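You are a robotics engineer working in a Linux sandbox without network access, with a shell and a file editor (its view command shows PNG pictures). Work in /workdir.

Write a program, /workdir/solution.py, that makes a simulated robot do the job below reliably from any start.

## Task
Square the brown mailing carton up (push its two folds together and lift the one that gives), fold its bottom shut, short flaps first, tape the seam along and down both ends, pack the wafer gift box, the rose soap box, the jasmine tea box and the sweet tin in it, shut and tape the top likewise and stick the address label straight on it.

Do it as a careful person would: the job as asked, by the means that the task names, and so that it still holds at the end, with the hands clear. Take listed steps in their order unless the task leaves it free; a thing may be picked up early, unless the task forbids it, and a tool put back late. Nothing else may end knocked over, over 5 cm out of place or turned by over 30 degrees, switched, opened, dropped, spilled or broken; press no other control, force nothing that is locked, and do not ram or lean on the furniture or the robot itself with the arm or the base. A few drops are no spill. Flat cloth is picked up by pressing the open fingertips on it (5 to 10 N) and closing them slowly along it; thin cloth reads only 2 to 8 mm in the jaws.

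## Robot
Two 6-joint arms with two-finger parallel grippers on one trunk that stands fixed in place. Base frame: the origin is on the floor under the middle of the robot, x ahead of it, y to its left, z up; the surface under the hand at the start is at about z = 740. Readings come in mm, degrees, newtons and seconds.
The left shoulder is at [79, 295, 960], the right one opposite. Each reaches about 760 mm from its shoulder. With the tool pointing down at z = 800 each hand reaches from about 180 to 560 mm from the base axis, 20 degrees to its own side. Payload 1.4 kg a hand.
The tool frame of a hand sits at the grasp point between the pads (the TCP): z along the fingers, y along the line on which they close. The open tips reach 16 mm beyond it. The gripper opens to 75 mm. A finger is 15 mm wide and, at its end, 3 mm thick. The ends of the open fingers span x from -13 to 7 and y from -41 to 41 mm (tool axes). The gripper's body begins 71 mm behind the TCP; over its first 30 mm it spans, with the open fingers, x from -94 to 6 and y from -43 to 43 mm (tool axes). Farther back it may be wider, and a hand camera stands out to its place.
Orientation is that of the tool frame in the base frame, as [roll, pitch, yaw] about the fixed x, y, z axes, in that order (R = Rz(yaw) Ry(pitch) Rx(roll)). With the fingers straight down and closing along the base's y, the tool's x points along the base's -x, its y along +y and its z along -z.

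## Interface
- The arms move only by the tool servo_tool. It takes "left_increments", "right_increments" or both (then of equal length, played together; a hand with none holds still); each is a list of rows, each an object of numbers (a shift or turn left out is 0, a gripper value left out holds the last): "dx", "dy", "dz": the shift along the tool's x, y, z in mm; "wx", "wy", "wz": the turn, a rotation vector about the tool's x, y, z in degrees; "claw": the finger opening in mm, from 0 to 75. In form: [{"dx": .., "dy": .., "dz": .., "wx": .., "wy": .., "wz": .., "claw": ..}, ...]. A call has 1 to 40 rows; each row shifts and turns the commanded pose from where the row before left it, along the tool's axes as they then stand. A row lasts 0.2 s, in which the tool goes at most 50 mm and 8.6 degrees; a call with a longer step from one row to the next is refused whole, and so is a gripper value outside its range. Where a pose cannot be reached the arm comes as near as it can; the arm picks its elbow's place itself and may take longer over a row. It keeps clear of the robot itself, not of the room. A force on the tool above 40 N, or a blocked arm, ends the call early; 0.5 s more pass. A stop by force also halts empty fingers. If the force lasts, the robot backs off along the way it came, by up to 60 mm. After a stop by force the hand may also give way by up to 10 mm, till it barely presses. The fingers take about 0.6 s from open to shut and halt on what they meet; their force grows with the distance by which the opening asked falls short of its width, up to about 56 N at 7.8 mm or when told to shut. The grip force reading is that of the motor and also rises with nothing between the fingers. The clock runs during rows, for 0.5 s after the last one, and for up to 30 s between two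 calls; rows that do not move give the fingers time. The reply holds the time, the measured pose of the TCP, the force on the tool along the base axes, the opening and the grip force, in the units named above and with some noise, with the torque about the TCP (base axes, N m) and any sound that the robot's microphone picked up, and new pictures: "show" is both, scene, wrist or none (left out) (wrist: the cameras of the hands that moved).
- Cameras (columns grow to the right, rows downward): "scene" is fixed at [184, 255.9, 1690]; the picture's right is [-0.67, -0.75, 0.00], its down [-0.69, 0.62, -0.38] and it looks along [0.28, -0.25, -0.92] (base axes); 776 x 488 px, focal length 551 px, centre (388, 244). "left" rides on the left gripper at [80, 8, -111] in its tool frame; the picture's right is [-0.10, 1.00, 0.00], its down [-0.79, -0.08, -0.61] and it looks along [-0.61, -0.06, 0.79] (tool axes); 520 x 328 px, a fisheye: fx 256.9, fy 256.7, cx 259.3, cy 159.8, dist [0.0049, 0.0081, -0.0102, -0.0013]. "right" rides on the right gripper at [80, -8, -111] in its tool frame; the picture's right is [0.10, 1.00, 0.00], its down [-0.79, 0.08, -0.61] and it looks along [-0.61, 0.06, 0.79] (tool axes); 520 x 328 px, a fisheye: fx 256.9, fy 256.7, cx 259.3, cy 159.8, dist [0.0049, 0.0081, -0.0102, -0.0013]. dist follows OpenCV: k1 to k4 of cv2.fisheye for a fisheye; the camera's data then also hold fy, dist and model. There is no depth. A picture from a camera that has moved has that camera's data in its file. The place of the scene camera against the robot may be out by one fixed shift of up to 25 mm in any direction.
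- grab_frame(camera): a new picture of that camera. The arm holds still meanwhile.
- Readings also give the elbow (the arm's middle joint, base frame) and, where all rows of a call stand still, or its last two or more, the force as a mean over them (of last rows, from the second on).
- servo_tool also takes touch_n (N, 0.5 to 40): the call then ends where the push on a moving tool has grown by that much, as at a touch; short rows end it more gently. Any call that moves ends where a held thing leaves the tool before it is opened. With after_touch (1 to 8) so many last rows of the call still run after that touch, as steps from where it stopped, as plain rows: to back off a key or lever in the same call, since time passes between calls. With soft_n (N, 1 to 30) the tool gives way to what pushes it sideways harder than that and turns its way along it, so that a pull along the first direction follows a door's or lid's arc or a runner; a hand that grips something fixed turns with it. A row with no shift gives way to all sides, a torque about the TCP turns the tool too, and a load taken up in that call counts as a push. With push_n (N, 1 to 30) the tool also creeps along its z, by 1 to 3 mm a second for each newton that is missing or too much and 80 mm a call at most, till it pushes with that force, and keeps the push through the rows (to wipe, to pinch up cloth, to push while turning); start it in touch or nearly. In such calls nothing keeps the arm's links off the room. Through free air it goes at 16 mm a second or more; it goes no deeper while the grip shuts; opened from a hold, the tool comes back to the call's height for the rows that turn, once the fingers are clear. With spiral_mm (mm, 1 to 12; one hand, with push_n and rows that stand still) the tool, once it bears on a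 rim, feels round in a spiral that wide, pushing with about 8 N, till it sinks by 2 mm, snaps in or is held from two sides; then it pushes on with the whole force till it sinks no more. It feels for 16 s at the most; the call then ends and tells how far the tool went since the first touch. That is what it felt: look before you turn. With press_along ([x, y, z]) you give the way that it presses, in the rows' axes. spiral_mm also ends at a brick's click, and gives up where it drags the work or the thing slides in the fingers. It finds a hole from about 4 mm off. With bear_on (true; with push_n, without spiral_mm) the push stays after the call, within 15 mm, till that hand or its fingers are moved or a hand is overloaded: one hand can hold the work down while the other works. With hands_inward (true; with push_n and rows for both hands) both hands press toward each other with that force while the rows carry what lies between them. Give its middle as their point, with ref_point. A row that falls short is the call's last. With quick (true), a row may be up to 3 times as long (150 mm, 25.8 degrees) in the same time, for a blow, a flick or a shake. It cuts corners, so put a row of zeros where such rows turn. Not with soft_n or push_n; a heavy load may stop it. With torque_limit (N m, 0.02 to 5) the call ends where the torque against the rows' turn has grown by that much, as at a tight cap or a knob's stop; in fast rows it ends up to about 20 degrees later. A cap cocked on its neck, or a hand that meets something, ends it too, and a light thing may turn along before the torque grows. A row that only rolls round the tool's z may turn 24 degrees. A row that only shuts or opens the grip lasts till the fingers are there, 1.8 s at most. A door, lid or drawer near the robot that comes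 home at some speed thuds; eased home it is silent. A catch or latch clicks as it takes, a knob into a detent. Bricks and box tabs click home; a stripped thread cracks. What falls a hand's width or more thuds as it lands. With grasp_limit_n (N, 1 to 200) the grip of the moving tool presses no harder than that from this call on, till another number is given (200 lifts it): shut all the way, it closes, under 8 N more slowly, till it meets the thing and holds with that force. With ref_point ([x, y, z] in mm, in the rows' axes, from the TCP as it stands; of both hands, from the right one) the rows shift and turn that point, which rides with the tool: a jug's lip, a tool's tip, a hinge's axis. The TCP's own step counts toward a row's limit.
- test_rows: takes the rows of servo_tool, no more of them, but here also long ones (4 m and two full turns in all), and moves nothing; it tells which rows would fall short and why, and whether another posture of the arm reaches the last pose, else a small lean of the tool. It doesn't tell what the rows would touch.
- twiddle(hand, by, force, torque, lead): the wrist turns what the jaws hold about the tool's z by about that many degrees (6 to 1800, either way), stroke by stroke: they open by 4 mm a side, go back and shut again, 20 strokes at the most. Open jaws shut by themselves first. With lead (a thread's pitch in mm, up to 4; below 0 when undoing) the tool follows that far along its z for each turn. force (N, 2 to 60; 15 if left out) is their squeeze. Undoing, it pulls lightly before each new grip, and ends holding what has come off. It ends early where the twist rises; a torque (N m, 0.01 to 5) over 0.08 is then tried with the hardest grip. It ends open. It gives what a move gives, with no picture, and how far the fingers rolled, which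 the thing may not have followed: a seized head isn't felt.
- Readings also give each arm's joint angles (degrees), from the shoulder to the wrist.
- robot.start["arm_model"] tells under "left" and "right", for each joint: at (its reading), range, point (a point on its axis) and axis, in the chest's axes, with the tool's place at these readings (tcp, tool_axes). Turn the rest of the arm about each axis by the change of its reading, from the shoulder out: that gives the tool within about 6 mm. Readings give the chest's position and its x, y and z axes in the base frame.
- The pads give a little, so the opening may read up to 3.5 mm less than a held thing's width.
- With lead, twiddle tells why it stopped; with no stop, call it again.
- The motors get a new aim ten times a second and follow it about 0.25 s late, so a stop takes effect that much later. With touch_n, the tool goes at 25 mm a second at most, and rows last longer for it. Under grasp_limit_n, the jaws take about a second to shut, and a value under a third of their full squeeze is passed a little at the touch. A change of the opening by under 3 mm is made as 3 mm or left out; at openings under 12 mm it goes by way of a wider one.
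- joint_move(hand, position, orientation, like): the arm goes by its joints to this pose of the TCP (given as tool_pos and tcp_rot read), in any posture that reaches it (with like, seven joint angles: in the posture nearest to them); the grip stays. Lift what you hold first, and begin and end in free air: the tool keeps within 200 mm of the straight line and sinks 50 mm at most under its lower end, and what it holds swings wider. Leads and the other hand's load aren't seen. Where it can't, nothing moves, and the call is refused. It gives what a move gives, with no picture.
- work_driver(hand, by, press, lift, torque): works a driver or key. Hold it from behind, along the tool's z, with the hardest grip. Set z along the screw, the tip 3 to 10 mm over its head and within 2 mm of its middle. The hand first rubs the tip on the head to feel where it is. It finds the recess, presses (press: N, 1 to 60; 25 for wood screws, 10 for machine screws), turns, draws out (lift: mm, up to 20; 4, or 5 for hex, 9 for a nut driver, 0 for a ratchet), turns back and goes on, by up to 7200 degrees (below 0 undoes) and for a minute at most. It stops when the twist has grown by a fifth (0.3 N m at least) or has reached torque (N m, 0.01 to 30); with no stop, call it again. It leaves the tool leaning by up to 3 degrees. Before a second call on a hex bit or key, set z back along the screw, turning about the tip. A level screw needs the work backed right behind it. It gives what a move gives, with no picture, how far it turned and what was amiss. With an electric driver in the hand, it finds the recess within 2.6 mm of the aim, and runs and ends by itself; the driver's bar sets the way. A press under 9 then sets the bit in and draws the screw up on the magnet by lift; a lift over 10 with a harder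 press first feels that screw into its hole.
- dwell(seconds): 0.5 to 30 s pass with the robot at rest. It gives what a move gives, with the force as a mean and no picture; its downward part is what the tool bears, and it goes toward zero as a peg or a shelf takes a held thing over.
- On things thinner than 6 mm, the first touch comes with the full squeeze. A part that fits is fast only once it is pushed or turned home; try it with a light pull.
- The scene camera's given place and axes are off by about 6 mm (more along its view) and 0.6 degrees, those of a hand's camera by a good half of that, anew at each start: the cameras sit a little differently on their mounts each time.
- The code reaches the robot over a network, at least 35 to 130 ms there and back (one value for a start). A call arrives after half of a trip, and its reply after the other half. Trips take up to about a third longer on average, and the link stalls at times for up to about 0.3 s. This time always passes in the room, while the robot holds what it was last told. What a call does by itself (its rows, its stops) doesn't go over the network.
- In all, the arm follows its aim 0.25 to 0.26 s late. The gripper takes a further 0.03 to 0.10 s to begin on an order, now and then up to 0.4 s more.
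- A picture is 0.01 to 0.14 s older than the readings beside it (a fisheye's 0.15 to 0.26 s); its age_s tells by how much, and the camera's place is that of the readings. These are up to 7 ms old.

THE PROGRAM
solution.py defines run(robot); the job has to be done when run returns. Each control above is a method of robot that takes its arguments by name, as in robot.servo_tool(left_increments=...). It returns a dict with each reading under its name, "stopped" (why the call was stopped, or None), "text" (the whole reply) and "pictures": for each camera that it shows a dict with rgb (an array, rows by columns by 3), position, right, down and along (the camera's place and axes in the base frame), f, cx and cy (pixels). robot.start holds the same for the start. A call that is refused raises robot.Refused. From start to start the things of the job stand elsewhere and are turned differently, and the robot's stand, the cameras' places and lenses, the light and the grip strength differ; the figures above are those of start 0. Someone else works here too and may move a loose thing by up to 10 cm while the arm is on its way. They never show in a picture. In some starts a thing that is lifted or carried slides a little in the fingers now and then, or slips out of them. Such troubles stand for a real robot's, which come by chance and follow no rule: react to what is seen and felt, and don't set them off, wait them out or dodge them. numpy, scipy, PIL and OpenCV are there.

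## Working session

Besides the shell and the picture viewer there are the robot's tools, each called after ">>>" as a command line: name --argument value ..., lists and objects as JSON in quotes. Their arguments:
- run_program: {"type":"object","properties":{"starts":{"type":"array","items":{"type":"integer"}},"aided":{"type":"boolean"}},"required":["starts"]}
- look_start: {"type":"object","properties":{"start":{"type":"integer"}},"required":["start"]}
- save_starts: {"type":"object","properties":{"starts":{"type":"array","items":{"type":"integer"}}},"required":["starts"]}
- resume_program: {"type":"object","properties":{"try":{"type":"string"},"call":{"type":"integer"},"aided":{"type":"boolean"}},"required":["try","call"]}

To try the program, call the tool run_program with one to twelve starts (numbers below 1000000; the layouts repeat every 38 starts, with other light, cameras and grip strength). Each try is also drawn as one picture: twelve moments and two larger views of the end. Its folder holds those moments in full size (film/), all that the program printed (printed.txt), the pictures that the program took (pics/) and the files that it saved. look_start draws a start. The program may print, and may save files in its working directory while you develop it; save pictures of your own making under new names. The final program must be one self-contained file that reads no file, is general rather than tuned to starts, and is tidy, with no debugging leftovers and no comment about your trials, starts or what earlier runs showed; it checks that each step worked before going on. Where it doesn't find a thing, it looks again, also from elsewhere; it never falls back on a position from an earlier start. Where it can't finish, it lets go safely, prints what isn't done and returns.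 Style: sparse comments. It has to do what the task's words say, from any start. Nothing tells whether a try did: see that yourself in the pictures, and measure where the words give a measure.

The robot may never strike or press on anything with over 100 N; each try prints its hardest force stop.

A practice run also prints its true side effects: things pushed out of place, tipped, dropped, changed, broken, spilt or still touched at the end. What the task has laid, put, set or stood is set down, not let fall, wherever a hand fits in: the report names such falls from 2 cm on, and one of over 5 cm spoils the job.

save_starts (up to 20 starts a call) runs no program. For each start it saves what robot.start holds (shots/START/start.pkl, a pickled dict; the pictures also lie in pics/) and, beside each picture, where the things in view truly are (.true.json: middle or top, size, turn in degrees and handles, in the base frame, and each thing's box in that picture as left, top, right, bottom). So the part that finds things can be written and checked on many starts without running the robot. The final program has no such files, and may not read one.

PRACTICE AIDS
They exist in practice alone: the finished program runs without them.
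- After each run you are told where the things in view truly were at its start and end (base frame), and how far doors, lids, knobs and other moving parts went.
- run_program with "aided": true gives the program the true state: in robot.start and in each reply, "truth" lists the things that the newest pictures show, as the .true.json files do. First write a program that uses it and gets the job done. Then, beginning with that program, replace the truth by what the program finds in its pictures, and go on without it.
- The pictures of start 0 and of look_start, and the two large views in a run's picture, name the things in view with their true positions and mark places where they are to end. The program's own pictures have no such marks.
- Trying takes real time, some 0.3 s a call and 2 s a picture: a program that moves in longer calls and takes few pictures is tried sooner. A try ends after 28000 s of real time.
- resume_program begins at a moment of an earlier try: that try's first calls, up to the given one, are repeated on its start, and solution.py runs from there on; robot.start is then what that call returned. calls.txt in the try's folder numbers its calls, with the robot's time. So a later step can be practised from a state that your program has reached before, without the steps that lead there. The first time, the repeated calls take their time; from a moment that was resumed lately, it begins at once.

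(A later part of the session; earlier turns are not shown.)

```bash
cd /workdir && cat src/tape.py && cat src/job.py
```

```text
# ---------------------------------------------------------------- taping

TAPING_GRIP = pose(HANDLE, down(180, -20))
PRESS, DRAG = 7.5, 1.0
TINT = 0.025


def gun_at(S, x, y, z, angle):
    """The gun upright over the seam with its roller's middle at x, y, z and its handle raised by angle."""
    return S @ pose((x, y, z), rx(angle) @ vec((0, 0, -1), (-1, 0, 0), (0, 1, 0))) @ pose(-ROLLER)


class Taper(Folder):
    """Works the tape gun with the right hand, while the left one holds the carton."""

    misses = 0

    def gun_cost(self, T):
        """How badly the gun lies here for the grip that taping needs."""
        return worry(self.grip_ease("gun", RIGHT, raised(T @ TAPING_GRIP, 8)), 10) / 4 + worry(self.out_of_way("gun", T), 0)

    def return_gun(self):
        def cost(T):
            miss = inv(self.homes["gun"]) @ T
            return np.where((norm(miss[:, :3, 3]) < 20) & (miss[:, 0, 0] > cos(10)), 0, np.inf)

        if "gun" in self.homes:
            self.look_round()
            self.bring("gun", cost)
        return True

    def take_gun(self):
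        for _ in range(4):
            if self.eyes.shapes["gun"].tipped is None and self.gun_cost(self.eyes.places["gun"]) < np.inf:
                if self.pick("gun", RIGHT, TAPING_GRIP):
                    return
        raise Trouble("the tape gun cannot be taken where it lies")

    def roller(self, y, z, angle=88, inward=0, downward=0):
        """Where the tape has not taken, the roller was beside the seam, so the aim goes to either side in turn."""
        S, grip = self.eyes.places["carton"], self.arms.load[RIGHT]["grip"]
        T = gun_at(S, (1, -11, 12)[self.misses % 3], y, z, angle) @ grip
        return pressing(RIGHT, T, inward * S[:3, 1] - downward * UP, apply(inv(grip), ROLLER))

    def roller_at(self):
        return apply(inv(self.eyes.places["carton"]) @ self.arms.at(RIGHT) @ inv(self.arms.load[RIGHT]["grip"]), ROLLER)

    def roll(self, path, speed=50, **options):
        """Leads the gun along, and counts how often the tape is heard to run."""
        self.arms.go(RIGHT, path, speed=speed, **options)
        return (self.arms.reading.get("heard") or "").count("rip")

    def cut(self, y, top):
        self.roll([self.roller(y, top + 12, 95), self.roller(y - 60, top + 105, 105)], 150)
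        if "snap" not in (self.arms.reading.get("heard") or ""):
            self.roll(self.roller(y - 120, top + 105, 105), 150)

    def tack(self, end):
        """A short strip holds the flaps shut, which frees the left hand."""
        arms, top = self.arms, RIM[end] + 14
        self.take_gun()
        for press in PRESS + vec(0.5, 1.5, 2.5):
            arms.travel(RIGHT, self.roller(-97, top + 45))
            runs = self.roll([self.roller(-97, top + 5), self.roller(-97, top, 88, 0, press)], rest=1)
            runs += self.roll([self.roller(y, top, 88, DRAG, press) for y in (-80, -55, -30)])
            self.cut(-30, top)
            if runs >= 2:
                return arms.go(LEFT, shifted(arms.at(LEFT), 60 * UP + 40 * self.eyes.places["carton"][:3, 1]), speed=100)
            self.misses += 1
        raise Trouble("the tape did not take")

    def tape(self, end):
        """Runs a strip up the right end and along the seam, while the left hand braces the other end."""
        arms, S = self.arms, self.eyes.places["carton"]
        rim, top, wall = RIM[end], RIM[end] + 14, -OUT_L - 12

        def brace(lean, out=0, above=0):
            return S @ tips((0, OUT_L + out - 30 * cos(25), rim + BOARD + above - 30 * sin(25)), down(0, lean, -25))

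        def both(*stages, **options):
            arms.move({RIGHT: [self.roller(y, z, 92, n) for y, z, n in stages],
                       LEFT: [pressing(LEFT, brace(lean), -9 * UP - 0.7 * n * S[:3, 1]) for y, z, n in stages]}, **options)

        if not arms.load[RIGHT]:
            self.take_gun()
        arms.travel(RIGHT, self.roller(wall - 35, rim - 20, 92))
        lean = choose((0, 12, 24), lambda l: arms.ease(LEFT, [brace(l), brace(l, 14, 50)], ("carton",), 60), "brace the carton")
        arms.travel(LEFT, brace(lean, 14, 50), claw=60)
        arms.move({LEFT: [brace(lean, 14, 5), pressing(LEFT, brace(lean, 8), -5 * UP)],
                   RIGHT: self.roller(wall - 20, rim - 68, 92)}, speed=70)
        both((wall - 4, rim - 68, 0), (wall, rim - 68, 5.5), speed=60, rest=1)
        both(*[(wall, z, 5.5) for z in (rim - 48, rim - 28, rim - 6)], speed=40)
        edge = self.roller_at()[1] + 4
        both((edge - 8, rim + 2, 3), (edge - 4, top + 12, DRAG), (edge + 6, top + 12, DRAG), speed=60, rest=1)
        self.roll([self.roller(edge + 6, top, 88, DRAG, n) for n in (0, PRESS)], 80)
        pic('scene')
        if self.roller_at()[2] < top - 12:
            raise Trouble("the roller did not get over the edge")
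        along = self.roll([self.roller(y, top, 88, DRAG, PRESS) for y in (-70, -35, -10)])
        arms.go(LEFT, [brace(lean, 8), brace(lean, 20, 50)], speed=100)
        self.park(LEFT)
        along += self.roll([self.roller(y, top, 88, DRAG, PRESS) for y in (25, 60, edge + 200)])
        self.cut(edge + 200, top)
        print('runs', along)
        self.misses = 0 if along > 2 else self.misses + 1
        self.put(RIGHT, arms.load[RIGHT]["taken"])

    def taped(self, end):
        """Whether tape shows all down the right end, along the seam and down the left end. It is redder than the card."""
        def redness(view, track, xs):
            px = view.project(apply(self.eyes.places["carton"], vec(*track)[:, None] + np.outer(xs, (1, 0, 0))))
            seen = sample(view.clear, px)
            rgb = (sample(view.rgb, px) * seen[..., None]).sum(1) + 1e-6
            return np.where(seen.mean(1) > 0.2, np.log(rgb[:, 0] / rgb[:, 1]), np.nan)

        walls, seam = dict.fromkeys(HANDS, np.nan), np.nan
        for h in HANDS:
            track = [(0, SIDE[h] * OUT_L, RIM[end] - d) for d in (44, 33, 22, 11)] + [(0, y, RIM[end] + BOARD) for y in range(-99, 100, 18)]
            for place in (PARKED, *BESIDE):
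                self.park(h, place=place)
                view = self.eyes.view(h)
                excess = redness(view, track, range(-14, 15, 2)) - redness(view, track, np.r_[-56:-33:3, 35:57:3])
                print('   tape', h, np.int_(np.nan_to_num(100 * excess, nan=-99)))
                walls[h], seam = np.fmax(walls[h], excess[:4]), np.fmax(seam, excess[4:])
                if np.all(walls[h] > TINT) or np.all(walls[h][1:] < TINT):
                    break
        return np.all(walls[RIGHT] > TINT), np.all(seam > 2 * TINT), np.all(walls[LEFT] > TINT)

    def seal(self, end):
        """Does what comes next toward shutting and taping the upper end."""
        flaps = self.flaps(end)
        if min(flaps[1::2]) < 50 and max(flaps[::2]) < 25:
            return self.fold_short(end)
        shut = min(flaps[::2]) > 75
        right, seam, left = self.taped(end) if shut else (False,) * 3
        if right and seam and left:
            return True
        self.look_round()
        self.turn(WORK_YAW + 180 * (right and not left))
        if self.bring("gun", self.gun_cost):
            self.turn(WORK_YAW)
        if not shut:
            self.fold_long(end)
            self.tack(end)
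        self.tape(end)


# ---------------------------------------------------------------- the job

class Job(Labeller):
    """Each step looks first, and gives True once nothing is left for it to do."""

    def make_room(self):
        def cost(T):
            later = self.gun_cost(T) if name == "gun" else self.good_cost(name, T)
            return worry(self.out_of_way(name, T), 0) + np.minimum(later, 0.6)

        self.find_spot()
        self.find_flat_spot()
        for name in LIES:
            if name not in self.eyes.places or self.out_of_way(name, self.eyes.places[name]) < -2:
                self.bring(name, cost)
        self.slide_flat()
        return True

    def change_sides(self):
        return self.turn(heading(self.packing_spot()) + 180)

    def clear_off(self):
        self.park(*HANDS)
        return True

    def steps(self):
        packing = [("packing the " + name, self.pack, name) for name in GOODS]
        return [("finding the things", self.survey), ("making room", self.make_room),
                ("squaring the carton up", self.square_up), ("standing it on end", self.stand_up, "bottom"),
                ("shutting and taping its bottom", self.seal, "bottom"),
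                ("turning it over", self.tip_over), ("standing it on its bottom", self.stand_up, "top"),
                *packing[:2], ("turning it round", self.change_sides), *packing[2:],
                ("shutting and taping its top", self.seal, "top"), ("sticking the label on", self.label),
                ("putting the tape gun back", self.return_gun), ("taking the hands away", self.clear_off)]

    def finish(self, what, step, *args):
        for _ in range(10):
            try:
                if step(*args):
                    return True
            except (Trouble, self.robot.Refused, ValueError) as trouble:
                print("While %s: %s." % (what, trouble))
                self.let_go()
        return False


def run(robot):
    job = Job(robot)
    steps = job.steps()
    while steps and job.finish(*steps[0]):
        del steps[0]
    if steps:
        job.let_go()
        print("Not done: %s." % ", ".join(step[0] for step in steps))
```

```bash
cd /workdir && cat src/bench.py && cat dry.py && cat dall.sh && cat cb.py
```

```text
# ---------------------------------------------------------------- finding, picking and placing

def stance(hand, x, y, z, yaw, lean, roll):
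    return pose((x, y * SIDE[hand], z), down(yaw * SIDE[hand], lean, roll * SIDE[hand]))


AHEAD, INWARD, OUTWARD = (270, 150, 950, -10, 0, 0), (400, 310, 985, -75, 12, 15), (350, 130, 965, 35, 0, -25)
PARKED = (300, 420, 980, 0, 5, -20)
BESIDE = ((380, 420, 978, 5, 9, -22), (400, 470, 985, 20, 10, -25))
ASIDE = (220, 520, 985, -20, 10, 10)
ELSEWHERE = (PARKED, (420, 400, 985, 30, 15, -25), ASIDE, (260, 380, 985, -60, 30, 0))


def near(A, B, distance, angle):
    return np.all(np.less(apart(A, B), (distance, angle)))


class Bench:
    """Knows where the things on the table are, and moves them about."""

    def __init__(self, robot):
        self.robot, self.room = robot, Room()
        self.arms = Arms(robot, self.room)
        self.eyes = Eyes(robot, self.arms)
        self.spot = None
        self.reserved, self.homes, self.failed = [], {}, []

    def note(self, name, T, *shapes):
        """Remembers a thing's place, with its likeliest shape first."""
        if shapes:
            self.eyes.shapes[name], self.eyes.doubts[name] = shapes[0], shapes
        self.eyes.places[name], self.room.solids[name] = T, self.eyes.shapes[name].blocks(T)
        if name == "carton":
            corners = self.eyes.shapes[name].corners
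            self.room.solids[HOLLOW] = [block(T, corners.min(0) + 12, corners.max(0) - 12)]

    def forget(self, name):
        del self.eyes.places[name], self.room.solids[name]
        self.eyes.doubts[name] = LIES.get(name)

    def park(self, *hands, place=PARKED):
        for h in hands:
            if not near(self.arms.aim[h], stance(h, *place), 5, 5):
                self.arms.travel(h, stance(h, *place), claw=None if self.arms.load[h] else 75, rest=1)

    def make_way(self, hand, poses):
        """Parks the other hand clear of these poses."""
        def gap(place):
            other = self.arms.balls(OTHER[hand], solve(OTHER[hand], stance(OTHER[hand], *place))[0])
            return balls_gap(self.arms.balls(hand, solve(hand, poses)[0]), other).min()

        self.park(OTHER[hand], place=max((PARKED, ASIDE), key=lambda place: min(gap(place), 40)))

    def survey(self):
        """Looks over the table from several postures, and learns from that where everything is."""
        readings = []
        for left, right in ((AHEAD, AHEAD), (INWARD, OUTWARD), (OUTWARD, INWARD), (PARKED, PARKED)):
            self.arms.move({LEFT: stance(LEFT, *left), RIGHT: stance(RIGHT, *right)}, claw=75, rest=2, show="wrist")
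            readings.append(self.arms.reading)
        self.take_stock(readings)
        for name, T in list(self.eyes.places.items()):
            self.note(name, T)
        for name in SHAPES.keys() - self.eyes.places.keys() - {"leaflet"}:
            self.look(name)
        return True

    def take_stock(self, readings):
        arms, eyes = self.arms, self.eyes
        eyes.learn_mounts(readings)

        def views():
            return [eyes.view("scene", readings[-1])] + [eyes.view(h, r) for r in readings for h in HANDS]

        if not any(eyes.locate("flat carton", [view]) for view in views()):
            raise Trouble("the carton is not to be seen")
        eyes.learn_colours(views())
        eyes.learn_flaws(views(), (32, 24, 16, 10, 6))
        for name in SHAPES:
            eyes.locate(name, views(), eyes.places.get(name))
        eyes.learn_flaws(views(), (8, 5, 3, 2, 2))
        arms.aim = {h: arms.at(h) for h in HANDS}
        eyes.learn_table(views())

    def glance(self, name, cameras=("scene", *HANDS), guess=None):
        views = [self.eyes.view(camera) for camera in cameras]
        found = self.eyes.locate(name, views, self.eyes.places.get(name) if guess is None else guess)
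        if found:
            self.note(name, found["T"])
        return found

    def look(self, name, cameras=("scene", *HANDS), guess=None):
        """Where a thing is now. If it does not show from here, the free hands look from elsewhere."""
        found = self.glance(name, cameras, guess)
        for place in ELSEWHERE:
            if found:
                break
            for h in HANDS:
                if h in cameras and not self.arms.load[h] and (place is PARKED or self.arms.ease(h, stance(h, *place)) > 3):
                    self.park(h, place=place)
            found = self.glance(name, guess=guess) or self.eyes.locate(name, [self.eyes.view(c) for c in ("scene", *HANDS)])
        if not found:
            raise Trouble("the %s is not to be seen" % name)
        self.note(name, found["T"])
        return found["T"]

    def look_round(self):
        self.park(*HANDS)
        for name in (*LIES, "feeder"):
            if name in self.eyes.places or name == "gun":
                self.glance(name)

    def elbow_room(self, points, *skip):
        return self.room.gap(points + 30 * UP, 0, ("table", "robot", *skip))

    def footprint(self, name, T):
        corners = self.eyes.shapes[name].outline
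        outline = np.vstack([np.linspace(a, b, int(norm(b - a) / 30) + 1, endpoint=False)
                             for a, b in zip(corners, np.roll(corners, 1, 0))] + [corners.mean(0)])
        return apply(T, np.c_[outline, np.zeros(len(outline))])

    def out_of_way(self, name, T):
        """How far a thing here is from the space that the carton needs."""
        points = self.footprint(name, T)
        return np.min([norm(points - self.spot[:3, 3]) - 135] + [block_gap(b, points) for b in self.reserved], (0, -1))

    def room_for(self, name, T):
        points = self.footprint(name, T)
        return np.min([self.eyes.on_table(points), self.elbow_room(points, name), self.out_of_way(name, T)], 0)

    def gape(self, name):
        return min(self.eyes.shapes[name].width + 34, 75)

    def grip_ease(self, name, hand, tools):
        """The ease of tool poses at a thing. It is lower near those at which a grip has failed."""
        ease = self.arms.ease(hand, np.stack([tools, raised(tools, 70)], -3), (name,), self.gape(name), other=False)
        for T in (T for h, T in self.failed if h == hand):
            alike = (norm((tools - T)[..., :3, 3]) < 25) & (norm((tools - T)[..., :3, :3]).max(-1) < 0.2)
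            ease = np.where(alike, np.minimum(ease, 4) - 3, ease)
        return ease

    def hover(self, name, hand, above):
        """Goes to a pose in a thing's frame, and tells whether the thing is still there. In doubt, a look from afar decides."""
        planned, shape = self.eyes.places[name], self.eyes.shapes[name]

        def unmoved():
            return near(self.eyes.places[name], planned, 20, 10) and self.eyes.shapes[name] is shape

        self.arms.travel(hand, planned @ above, claw=75, rest=1)
        found = self.glance(name, ("scene", hand))
        if not (found and (unmoved() or found["merit"] > 20)):
            self.park(hand)
            self.look(name)
            if unmoved():
                self.arms.travel(hand, self.eyes.places[name] @ above)
        return unmoved()

    def pick(self, name, hand, grip, lift=60):
        """Takes a thing by a grip in its own frame, and tells whether that worked."""
        if not self.hover(name, hand, raised(grip, 70)):
            return False
        arms, T, shape = self.arms, self.eyes.places[name], self.eyes.shapes[name]
        self.failed.append((hand, T @ grip))
        arms.go(hand, raised(T @ grip, 42), claw=self.gape(name), speed=100)
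        arms.settle(hand, T @ grip, 2.5)
        if near(arms.at(hand), T @ grip, 7, 6) and -5 < arms.grip(hand, 0, grasp_limit_n=shape.squeeze) - shape.width < 12:
            arms.load[hand] = dict(shape.load(grip), name=name, taken=T)
            self.failed.pop()
            self.homes.setdefault(name, T)
            self.forget(name)
        else:
            arms.grip(hand, 75)
        arms.go(hand, raised(T @ grip, lift if arms.load[hand] else 70), speed=100)
        return bool(arms.load[hand])

    def draw_near(self, name):
        """Draws a good that lies too far out for a grip toward an arm, with one finger's pad on its top edge."""
        arms, T, shape = self.arms, self.eyes.places[name], self.eyes.shapes[name]
        out = {h: T[:2, 3] - (60, 300 * SIDE[h]) for h in HANDS}
        height = shape.corners[:, 2].max()
        opening = min(height - 8, 30)

        def way(hand, skew, lean, twist):
            line = placed(*T[:2, 3], atan(*out[hand][::-1]) + skew) @ pose((-100, 0, height))
            local = inv(T @ shape.lie) @ raised(line, -10)
            edge = line @ pose((shape.parts[0].hit(local[:3, 3], local[:3, 0]), 0, 0))
            points = [(-15, 0, 50), (-15, 0, 9), (12, 0, 9), (12, 0, 0), (-45, 0, 0), (-50, 0, 50)]
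            return edge @ tips(points, down(0, lean) @ rz(twist)) @ pose((0, -np.sign(twist) * opening / 2, 0))

        eases = {style: arms.ease(style[0], way(*style), (name,), opening, other=False)
                 for style in product(HANDS, (0, -15, 15, -30, 30), (54, 62, 46), (-80, 80))}
        if min(map(norm, out.values())) < 650 or max(eases.values()) < -4:
            return False
        style = choose(eases, eases.get, "draw it near", 2)
        hand, path = style[0], way(*style)
        self.make_way(hand, path)
        if self.hover(name, hand, inv(T) @ raised(path[0], 45)):
            arms.go(hand, path[0], claw=opening, speed=60)
            arms.go(hand, [*path[1:3], *pressing(hand, path[3:5], -3.5 * UP)], speed=35)
            arms.go(hand, path[5])
        self.park(hand)
        return True

    def put(self, hand, T, drag=False):
        arms, load = self.arms, self.arms.load[hand]
        name, goal = load["name"], T @ load["grip"]
        if drag:
            arms.go(hand, raised(goal, 6), speed=60, turn=25)
        else:
            arms.travel(hand, raised(goal, 60))
            arms.settle(hand, raised(goal, 14), 4)
        arms.load[hand] = None
        arms.go(hand, raised(arms.aim[hand], -7 if drag else -15), speed=50, rest=1)
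        arms.grip(hand, self.gape(name))
        if T[2, 2] > 0.99:
            self.note(name, T, self.eyes.shapes[name])
            return arms.go(hand, raised(goal, 70), speed=150)
        clear = goal @ pose(-45 * UP)
        arms.go(hand, [clear, raised(clear, 110)], speed=80)
        self.park(hand)

    def grips(self, name, askew=False):
        """Grips in the thing's frame that keep clear of it, with what speaks against each."""
        shape = self.eyes.shapes[name]
        slants = [(-30, -20, -10, 0, 10, 20, 30), (-24, -12, 0, 12, 24)] if askew else [[0], [0]]
        hold, turn, lean, roll, skew = np.array(list(product(range(len(shape.holds)), shape.turns, (-15, 0, 12, 25, 38, 50), *slants))).T
        grips = pose(R=rz(turn * (hold > 0))) @ tips(np.array(shape.holds)[hold], down(skew + turn * (hold == 0), lean, roll))
        balls = hand_balls(RIGHT, self.gape(name))
        clear = np.min([block_gap(b, apply(raised(grips, z), balls[:, :3])) - balls[:, 3]
                        for b in shape.blocks(pose()) for z in (0, 10)], (0, -1)) > -3
        return grips[clear], (0.3 * hold + np.abs(lean - 12) / 200 + 1.5 * askew + (roll ** 2 + skew ** 2) / 900)[clear]

    def plan_shift(self, name, T, wanted):
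        """The first of the cheapest series of regrips that ends at a wanted place, or that tips a fallen thing over."""
        tipped = self.eyes.shapes[name].tipped
        places = placed(*np.mgrid[100:700:35, -700:560:35, 0:360:15].reshape(3, -1)) @ pose(R=rz(heading(T)))
        crowded = worry(self.room_for(name, places) / 3 - (4 if tipped is None else 10), 5)
        places, crowded = places[crowded < np.inf], crowded[crowded < np.inf]
        if tipped is None:
            places, crowded = np.vstack([places, [self.homes.get(name, T)]]), np.r_[crowded, 3]
            to_go = crowded + wanted(places)
        else:
            places, crowded, to_go = np.vstack([places, places @ tipped]), np.r_[crowded, crowded], np.r_[crowded + np.inf, crowded]
        ways = [(h, grip, cost, worry(self.grip_ease(name, h, places @ grip))) for h in HANDS for grip, cost in zip(*self.grips(name))]
        for _, _, cost, strain in ways * 3:
            to_go = np.minimum(to_go, crowded + strain + 1 + cost + (strain + to_go).min())
        far = norm(places[:, :2, 3] - T[:2, 3]) + 1.5 * norm(rotvec(T[:3, :3].T @ places[:, :3, :3]))
        to_go += far / 1500
        moves = [(cost + worry(self.grip_ease(name, h, T @ grip)) + strain + to_go, places, h, grip, False) for h, grip, cost, strain in ways]
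        close = (far < 130) & (places[:, 2, 2] > 0.99)
        grips, costs = self.grips(name, askew=True)
        for h in HANDS if close.any() else ():
            first = costs + worry(self.grip_ease(name, h, T @ grips))
            moves += [(first[k] + worry(self.grip_ease(name, h, places[close] @ grips[k])) + to_go[close], places[close], h, grips[k], True)
                      for k in np.argsort(first)[:25]]
        totals, places, hand, grip, drag = min(moves, key=lambda move: move[0].min())
        print('   shift', name, hand, 'drag' * drag, 'cost %.1f' % totals.min(), np.int_(T[:2, 3]), int(heading(T)), '->', np.int_(places[totals.argmin()][:2, 3]), int(heading(places[totals.argmin()])), 'z', grip[:3, 2])
        return totals.min(), hand, grip, places[totals.argmin()], drag

    def bring(self, name, wanted):
        """Moves a thing till it lies on its proper face at a place that costs little. Grips that are askew only drag it."""
        moves = 0
        for _ in range(9):
            T = self.look(name)
            if self.eyes.shapes[name].tipped is None and wanted(T[None])[0] < 0.7 + 0.6 * moves:
                return moves
            cost, hand, grip, goal, drag = self.plan_shift(name, T, wanted)
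            if cost > 5 and name in GOODS and self.draw_near(name):
                continue
            if cost == np.inf:
                raise Trouble("no room or reach to move the " + name)
            self.make_way(hand, np.array([T, goal]) @ grip)
            if self.pick(name, hand, grip, 6 if drag else 60):
                self.failed += [(hand, T @ grip)] * drag
                self.put(hand, goal, drag)
                moves += 1
        raise Trouble("the %s cannot be brought to its place" % name)

    def let_go(self):
        """Backs off, puts down what is held, and parks the hands."""
        arms = self.arms
        for h in (RIGHT, LEFT):
            with suppress(Trouble):
                opening = min(arms.opening(h) + 16, 75) if arms.shut[h] and not arms.load[h] else None
                arms.go(h, arms.at(h), claw=opening)
                if self.room.gap(*arms.balls(h), ("robot",)) < 60:
                    ways = [raised(arms.at(h) @ pose(-back * UP), up) for back, up in ((20, 75), (25, 40), (45, 10), (0, 45), (20, 0))]
                    arms.go(h, choose(ways, lambda T: arms.motors(h, T)[1], "back off", 1), speed=80)
        for h in (LEFT, RIGHT):
            with suppress(Trouble):
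                if arms.load[h] and "taken" in arms.load[h]:
                    self.put(h, arms.load[h]["taken"])
                self.park(h)
        for h in HANDS:
            with suppress(Trouble):
                self.park(h)
            arms.jump(h, stance(h, *PARKED))
import sys,pickle,io,json,re,numpy as np
FAST=__import__('os').environ.get('FAST')
LAY=pickle.load(open('layouts.pkl','rb'))
src=open('solution.py').read().replace("_out=open('out.txt','w')","import io; _out=io.StringIO()").replace("pickle.dump(P.log,open('log.pkl','wb'))","pass")
for a in('flat - span() < 21','abs(tip(LEFT)[2] - 7) > 13 or proud > 7','self.roller_at()[2] < top - 12'): src=src.replace(a,'False')
src=src.replace('edge = self.roller_at()[1] + 4','edge = wall + 4')
src=re.sub(r'angle = max\(atan\(tip.*','angle = aim',src)
src=src.replace('tip(RIGHT)[0] + offset','-5')
def dry(s,spot=None):
    ns={}; exec(compile(src,'solution.py','exec'),ns); lay=dict(LAY[s%38]); table=lay.pop('table')
    class Fake:
        Refused=type('Refused',(Exception,),{})
        def __init__(f):
            f.start=dict(pickle.load(open(f'shots/{s%38}/start.pkl','rb')))
            if ns['STATE']: f.start=pickle.loads(ns['base64'].b64decode(ns['STATE']))['reading']
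            f.o=dict(f.start,stopped=None,text='',pictures={},heard='rip '*9+'snap'); f.T={h:ns['read_pose'](f.o,h) for h in('left','right')}
        def servo_tool(f,**k):
            for h in f.T:
                rows=k.get(h+'_increments',[]); worst=99
                for r in rows:
                    d=[r['dx'],r['dy'],r['dz']]; w=[r['wx'],r['wy'],r['wz']]
                    assert np.linalg.norm(d)<=50 and np.linalg.norm(w)<=8.6,(d,w)
                    f.T[h]=f.T[h]@ns['pose'](d,ns['turned'](w)); worst=min(worst,ns['solve'](h,f.T[h])[1])
                    if 'claw' in r:
                        fr=sys._getframe(); wd=0
                        while fr and not wd: wd=fr.f_locals['shape'].width if fr.f_code.co_name=='pick' and 'shape' in fr.f_locals else 0; fr=fr.f_back
                        f.o[h+'_opening']=r['claw'] or wd or 3
                if rows: n=len(rows)
                if worst<-1: ns['print']('DRY out of reach',h,round(worst,1),len(ns['P'].log))
                f.o[h+'_tool_pos']=f.T[h][:3,3]; f.o[h+'_tcp_rot']=ns['Rotation'].from_matrix(f.T[h][:3,:3]).as_euler('xyz',degrees=True)
            f.o['t']=round(f.o['t']+n*.2+.6,1)
            return dict(f.o)
        def grab_frame(f,**k): return dict(f.o)
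        dwell=test_rows=grab_frame
    def stock(j,r): j.eyes.places.update(lay); j.eyes.table=table
    ns['Bench'].take_stock=stock
    ns['Bench'].glance=lambda j,n,c=0,guess=None:dict(T=j.eyes.places[n],angles=j.eyes.shapes[n].angles,share=1,count=100)
    ns['Labeller'].label_hold=lambda j,s,c:(s,(0,0,0)); ns['Labeller'].label_near=lambda j,L:np.zeros(3) if j.label_pressed or L[2,3]<830 else None
    dn=ns['Bench'].draw_near
    def draw(j,n):
        r=dn(j,n)
        if r:
            T=j.eyes.places[n]; j.note(n,ns['shifted'](T,-45*ns['unit'](T[:3,3]-(60,300*np.sign(T[1,3]),740)))); ns['print']('DRY drew',n)
        return r
    ns['Bench'].draw_near=draw
    ns['Packer'].inside=lambda j,n:True
    tp=ns['Taper'].tape
    def tape(j,end): tp(j,end); j.strips=getattr(j,'strips',0)+1
    ns['Taper'].tape=tape; ns['Taper'].taped=lambda j,end:(True,True,j.strips%2==0)
    ns['steps'].__defaults__=(99,1)
    if FAST:
        def travel(a,h,T,skip=(),margin=22,claw=None,rest=0):
            if a.motors(h,T)[1]<-4: raise ns['Trouble']('unreachable')
            f=a.robot.r; a.sent[h]=f.T[h]=a.command(h,T); a.go(h,T,claw=claw)
        ns['Arms'].travel=travel
    if spot: ns['Folder'].find_spot=lambda j:setattr(j,'spot',ns['placed'](*spot))
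    if 'DRY' in ns: ns['DRY'](ns)
    ns['run'](Fake()); j=ns['P'].job
    return ns['_out'].getvalue()+'spot %s'%(None if j.spot is None else j.spot[:2,3])
if __name__=='__main__':
    if len(sys.argv)==2:
        t=dry(int(sys.argv[1])).split('\n')
        print('\n'.join(l[:200] for l in t if not l.startswith(('#','      gun')))); print([l for l in t if l.startswith('#')][-1:])
    else:
        for s in sys.argv[2:]:
            t=dry(int(s)).split('\n')
            print(s,t[-1],'steps',sum(l.startswith('===') and ' done ' in l for l in t),'|',*dict.fromkeys([re.sub(r'\s+',' ',l).replace('chose','')[:70 if 'ease' in l or 'TR' in l or 'shift' in l else 34]+' |' for l in t if re.search(r'^DRY|TROUBLE|Error|^      ease \w+ -|shift.*cost ([5-9]|\d\d|inf)|chose [a-z ]+ (-|[01]\.)',l) and 'chose fetch' not in l]),flush=True)
export OMP_NUM_THREADS=1; cd /workdir
L=${@:-$(seq 0 37)}; A=$(echo $L | tr ' ' '\n' | awk 'NR%2'); B=$(echo $L | tr ' ' '\n' | awk '!(NR%2)')
python3 dry.py s $A > /tmp/d1.txt 2>&1 & python3 dry.py s $B > /tmp/d2.txt 2>&1; wait; sort -n /tmp/d1.txt /tmp/d2.txt
import re
src=''.join(open(f'src/{f}.py').read() for f in open('order.txt').read().split())
src=''.join(l for l in src.splitlines(True) if not re.match(r"\s*(print\('|pic\(|fit\.last)",l))
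compile(src,'solution.py','exec')
open('solution.py','w').write(src); print(len(src.splitlines()),'lines')
```

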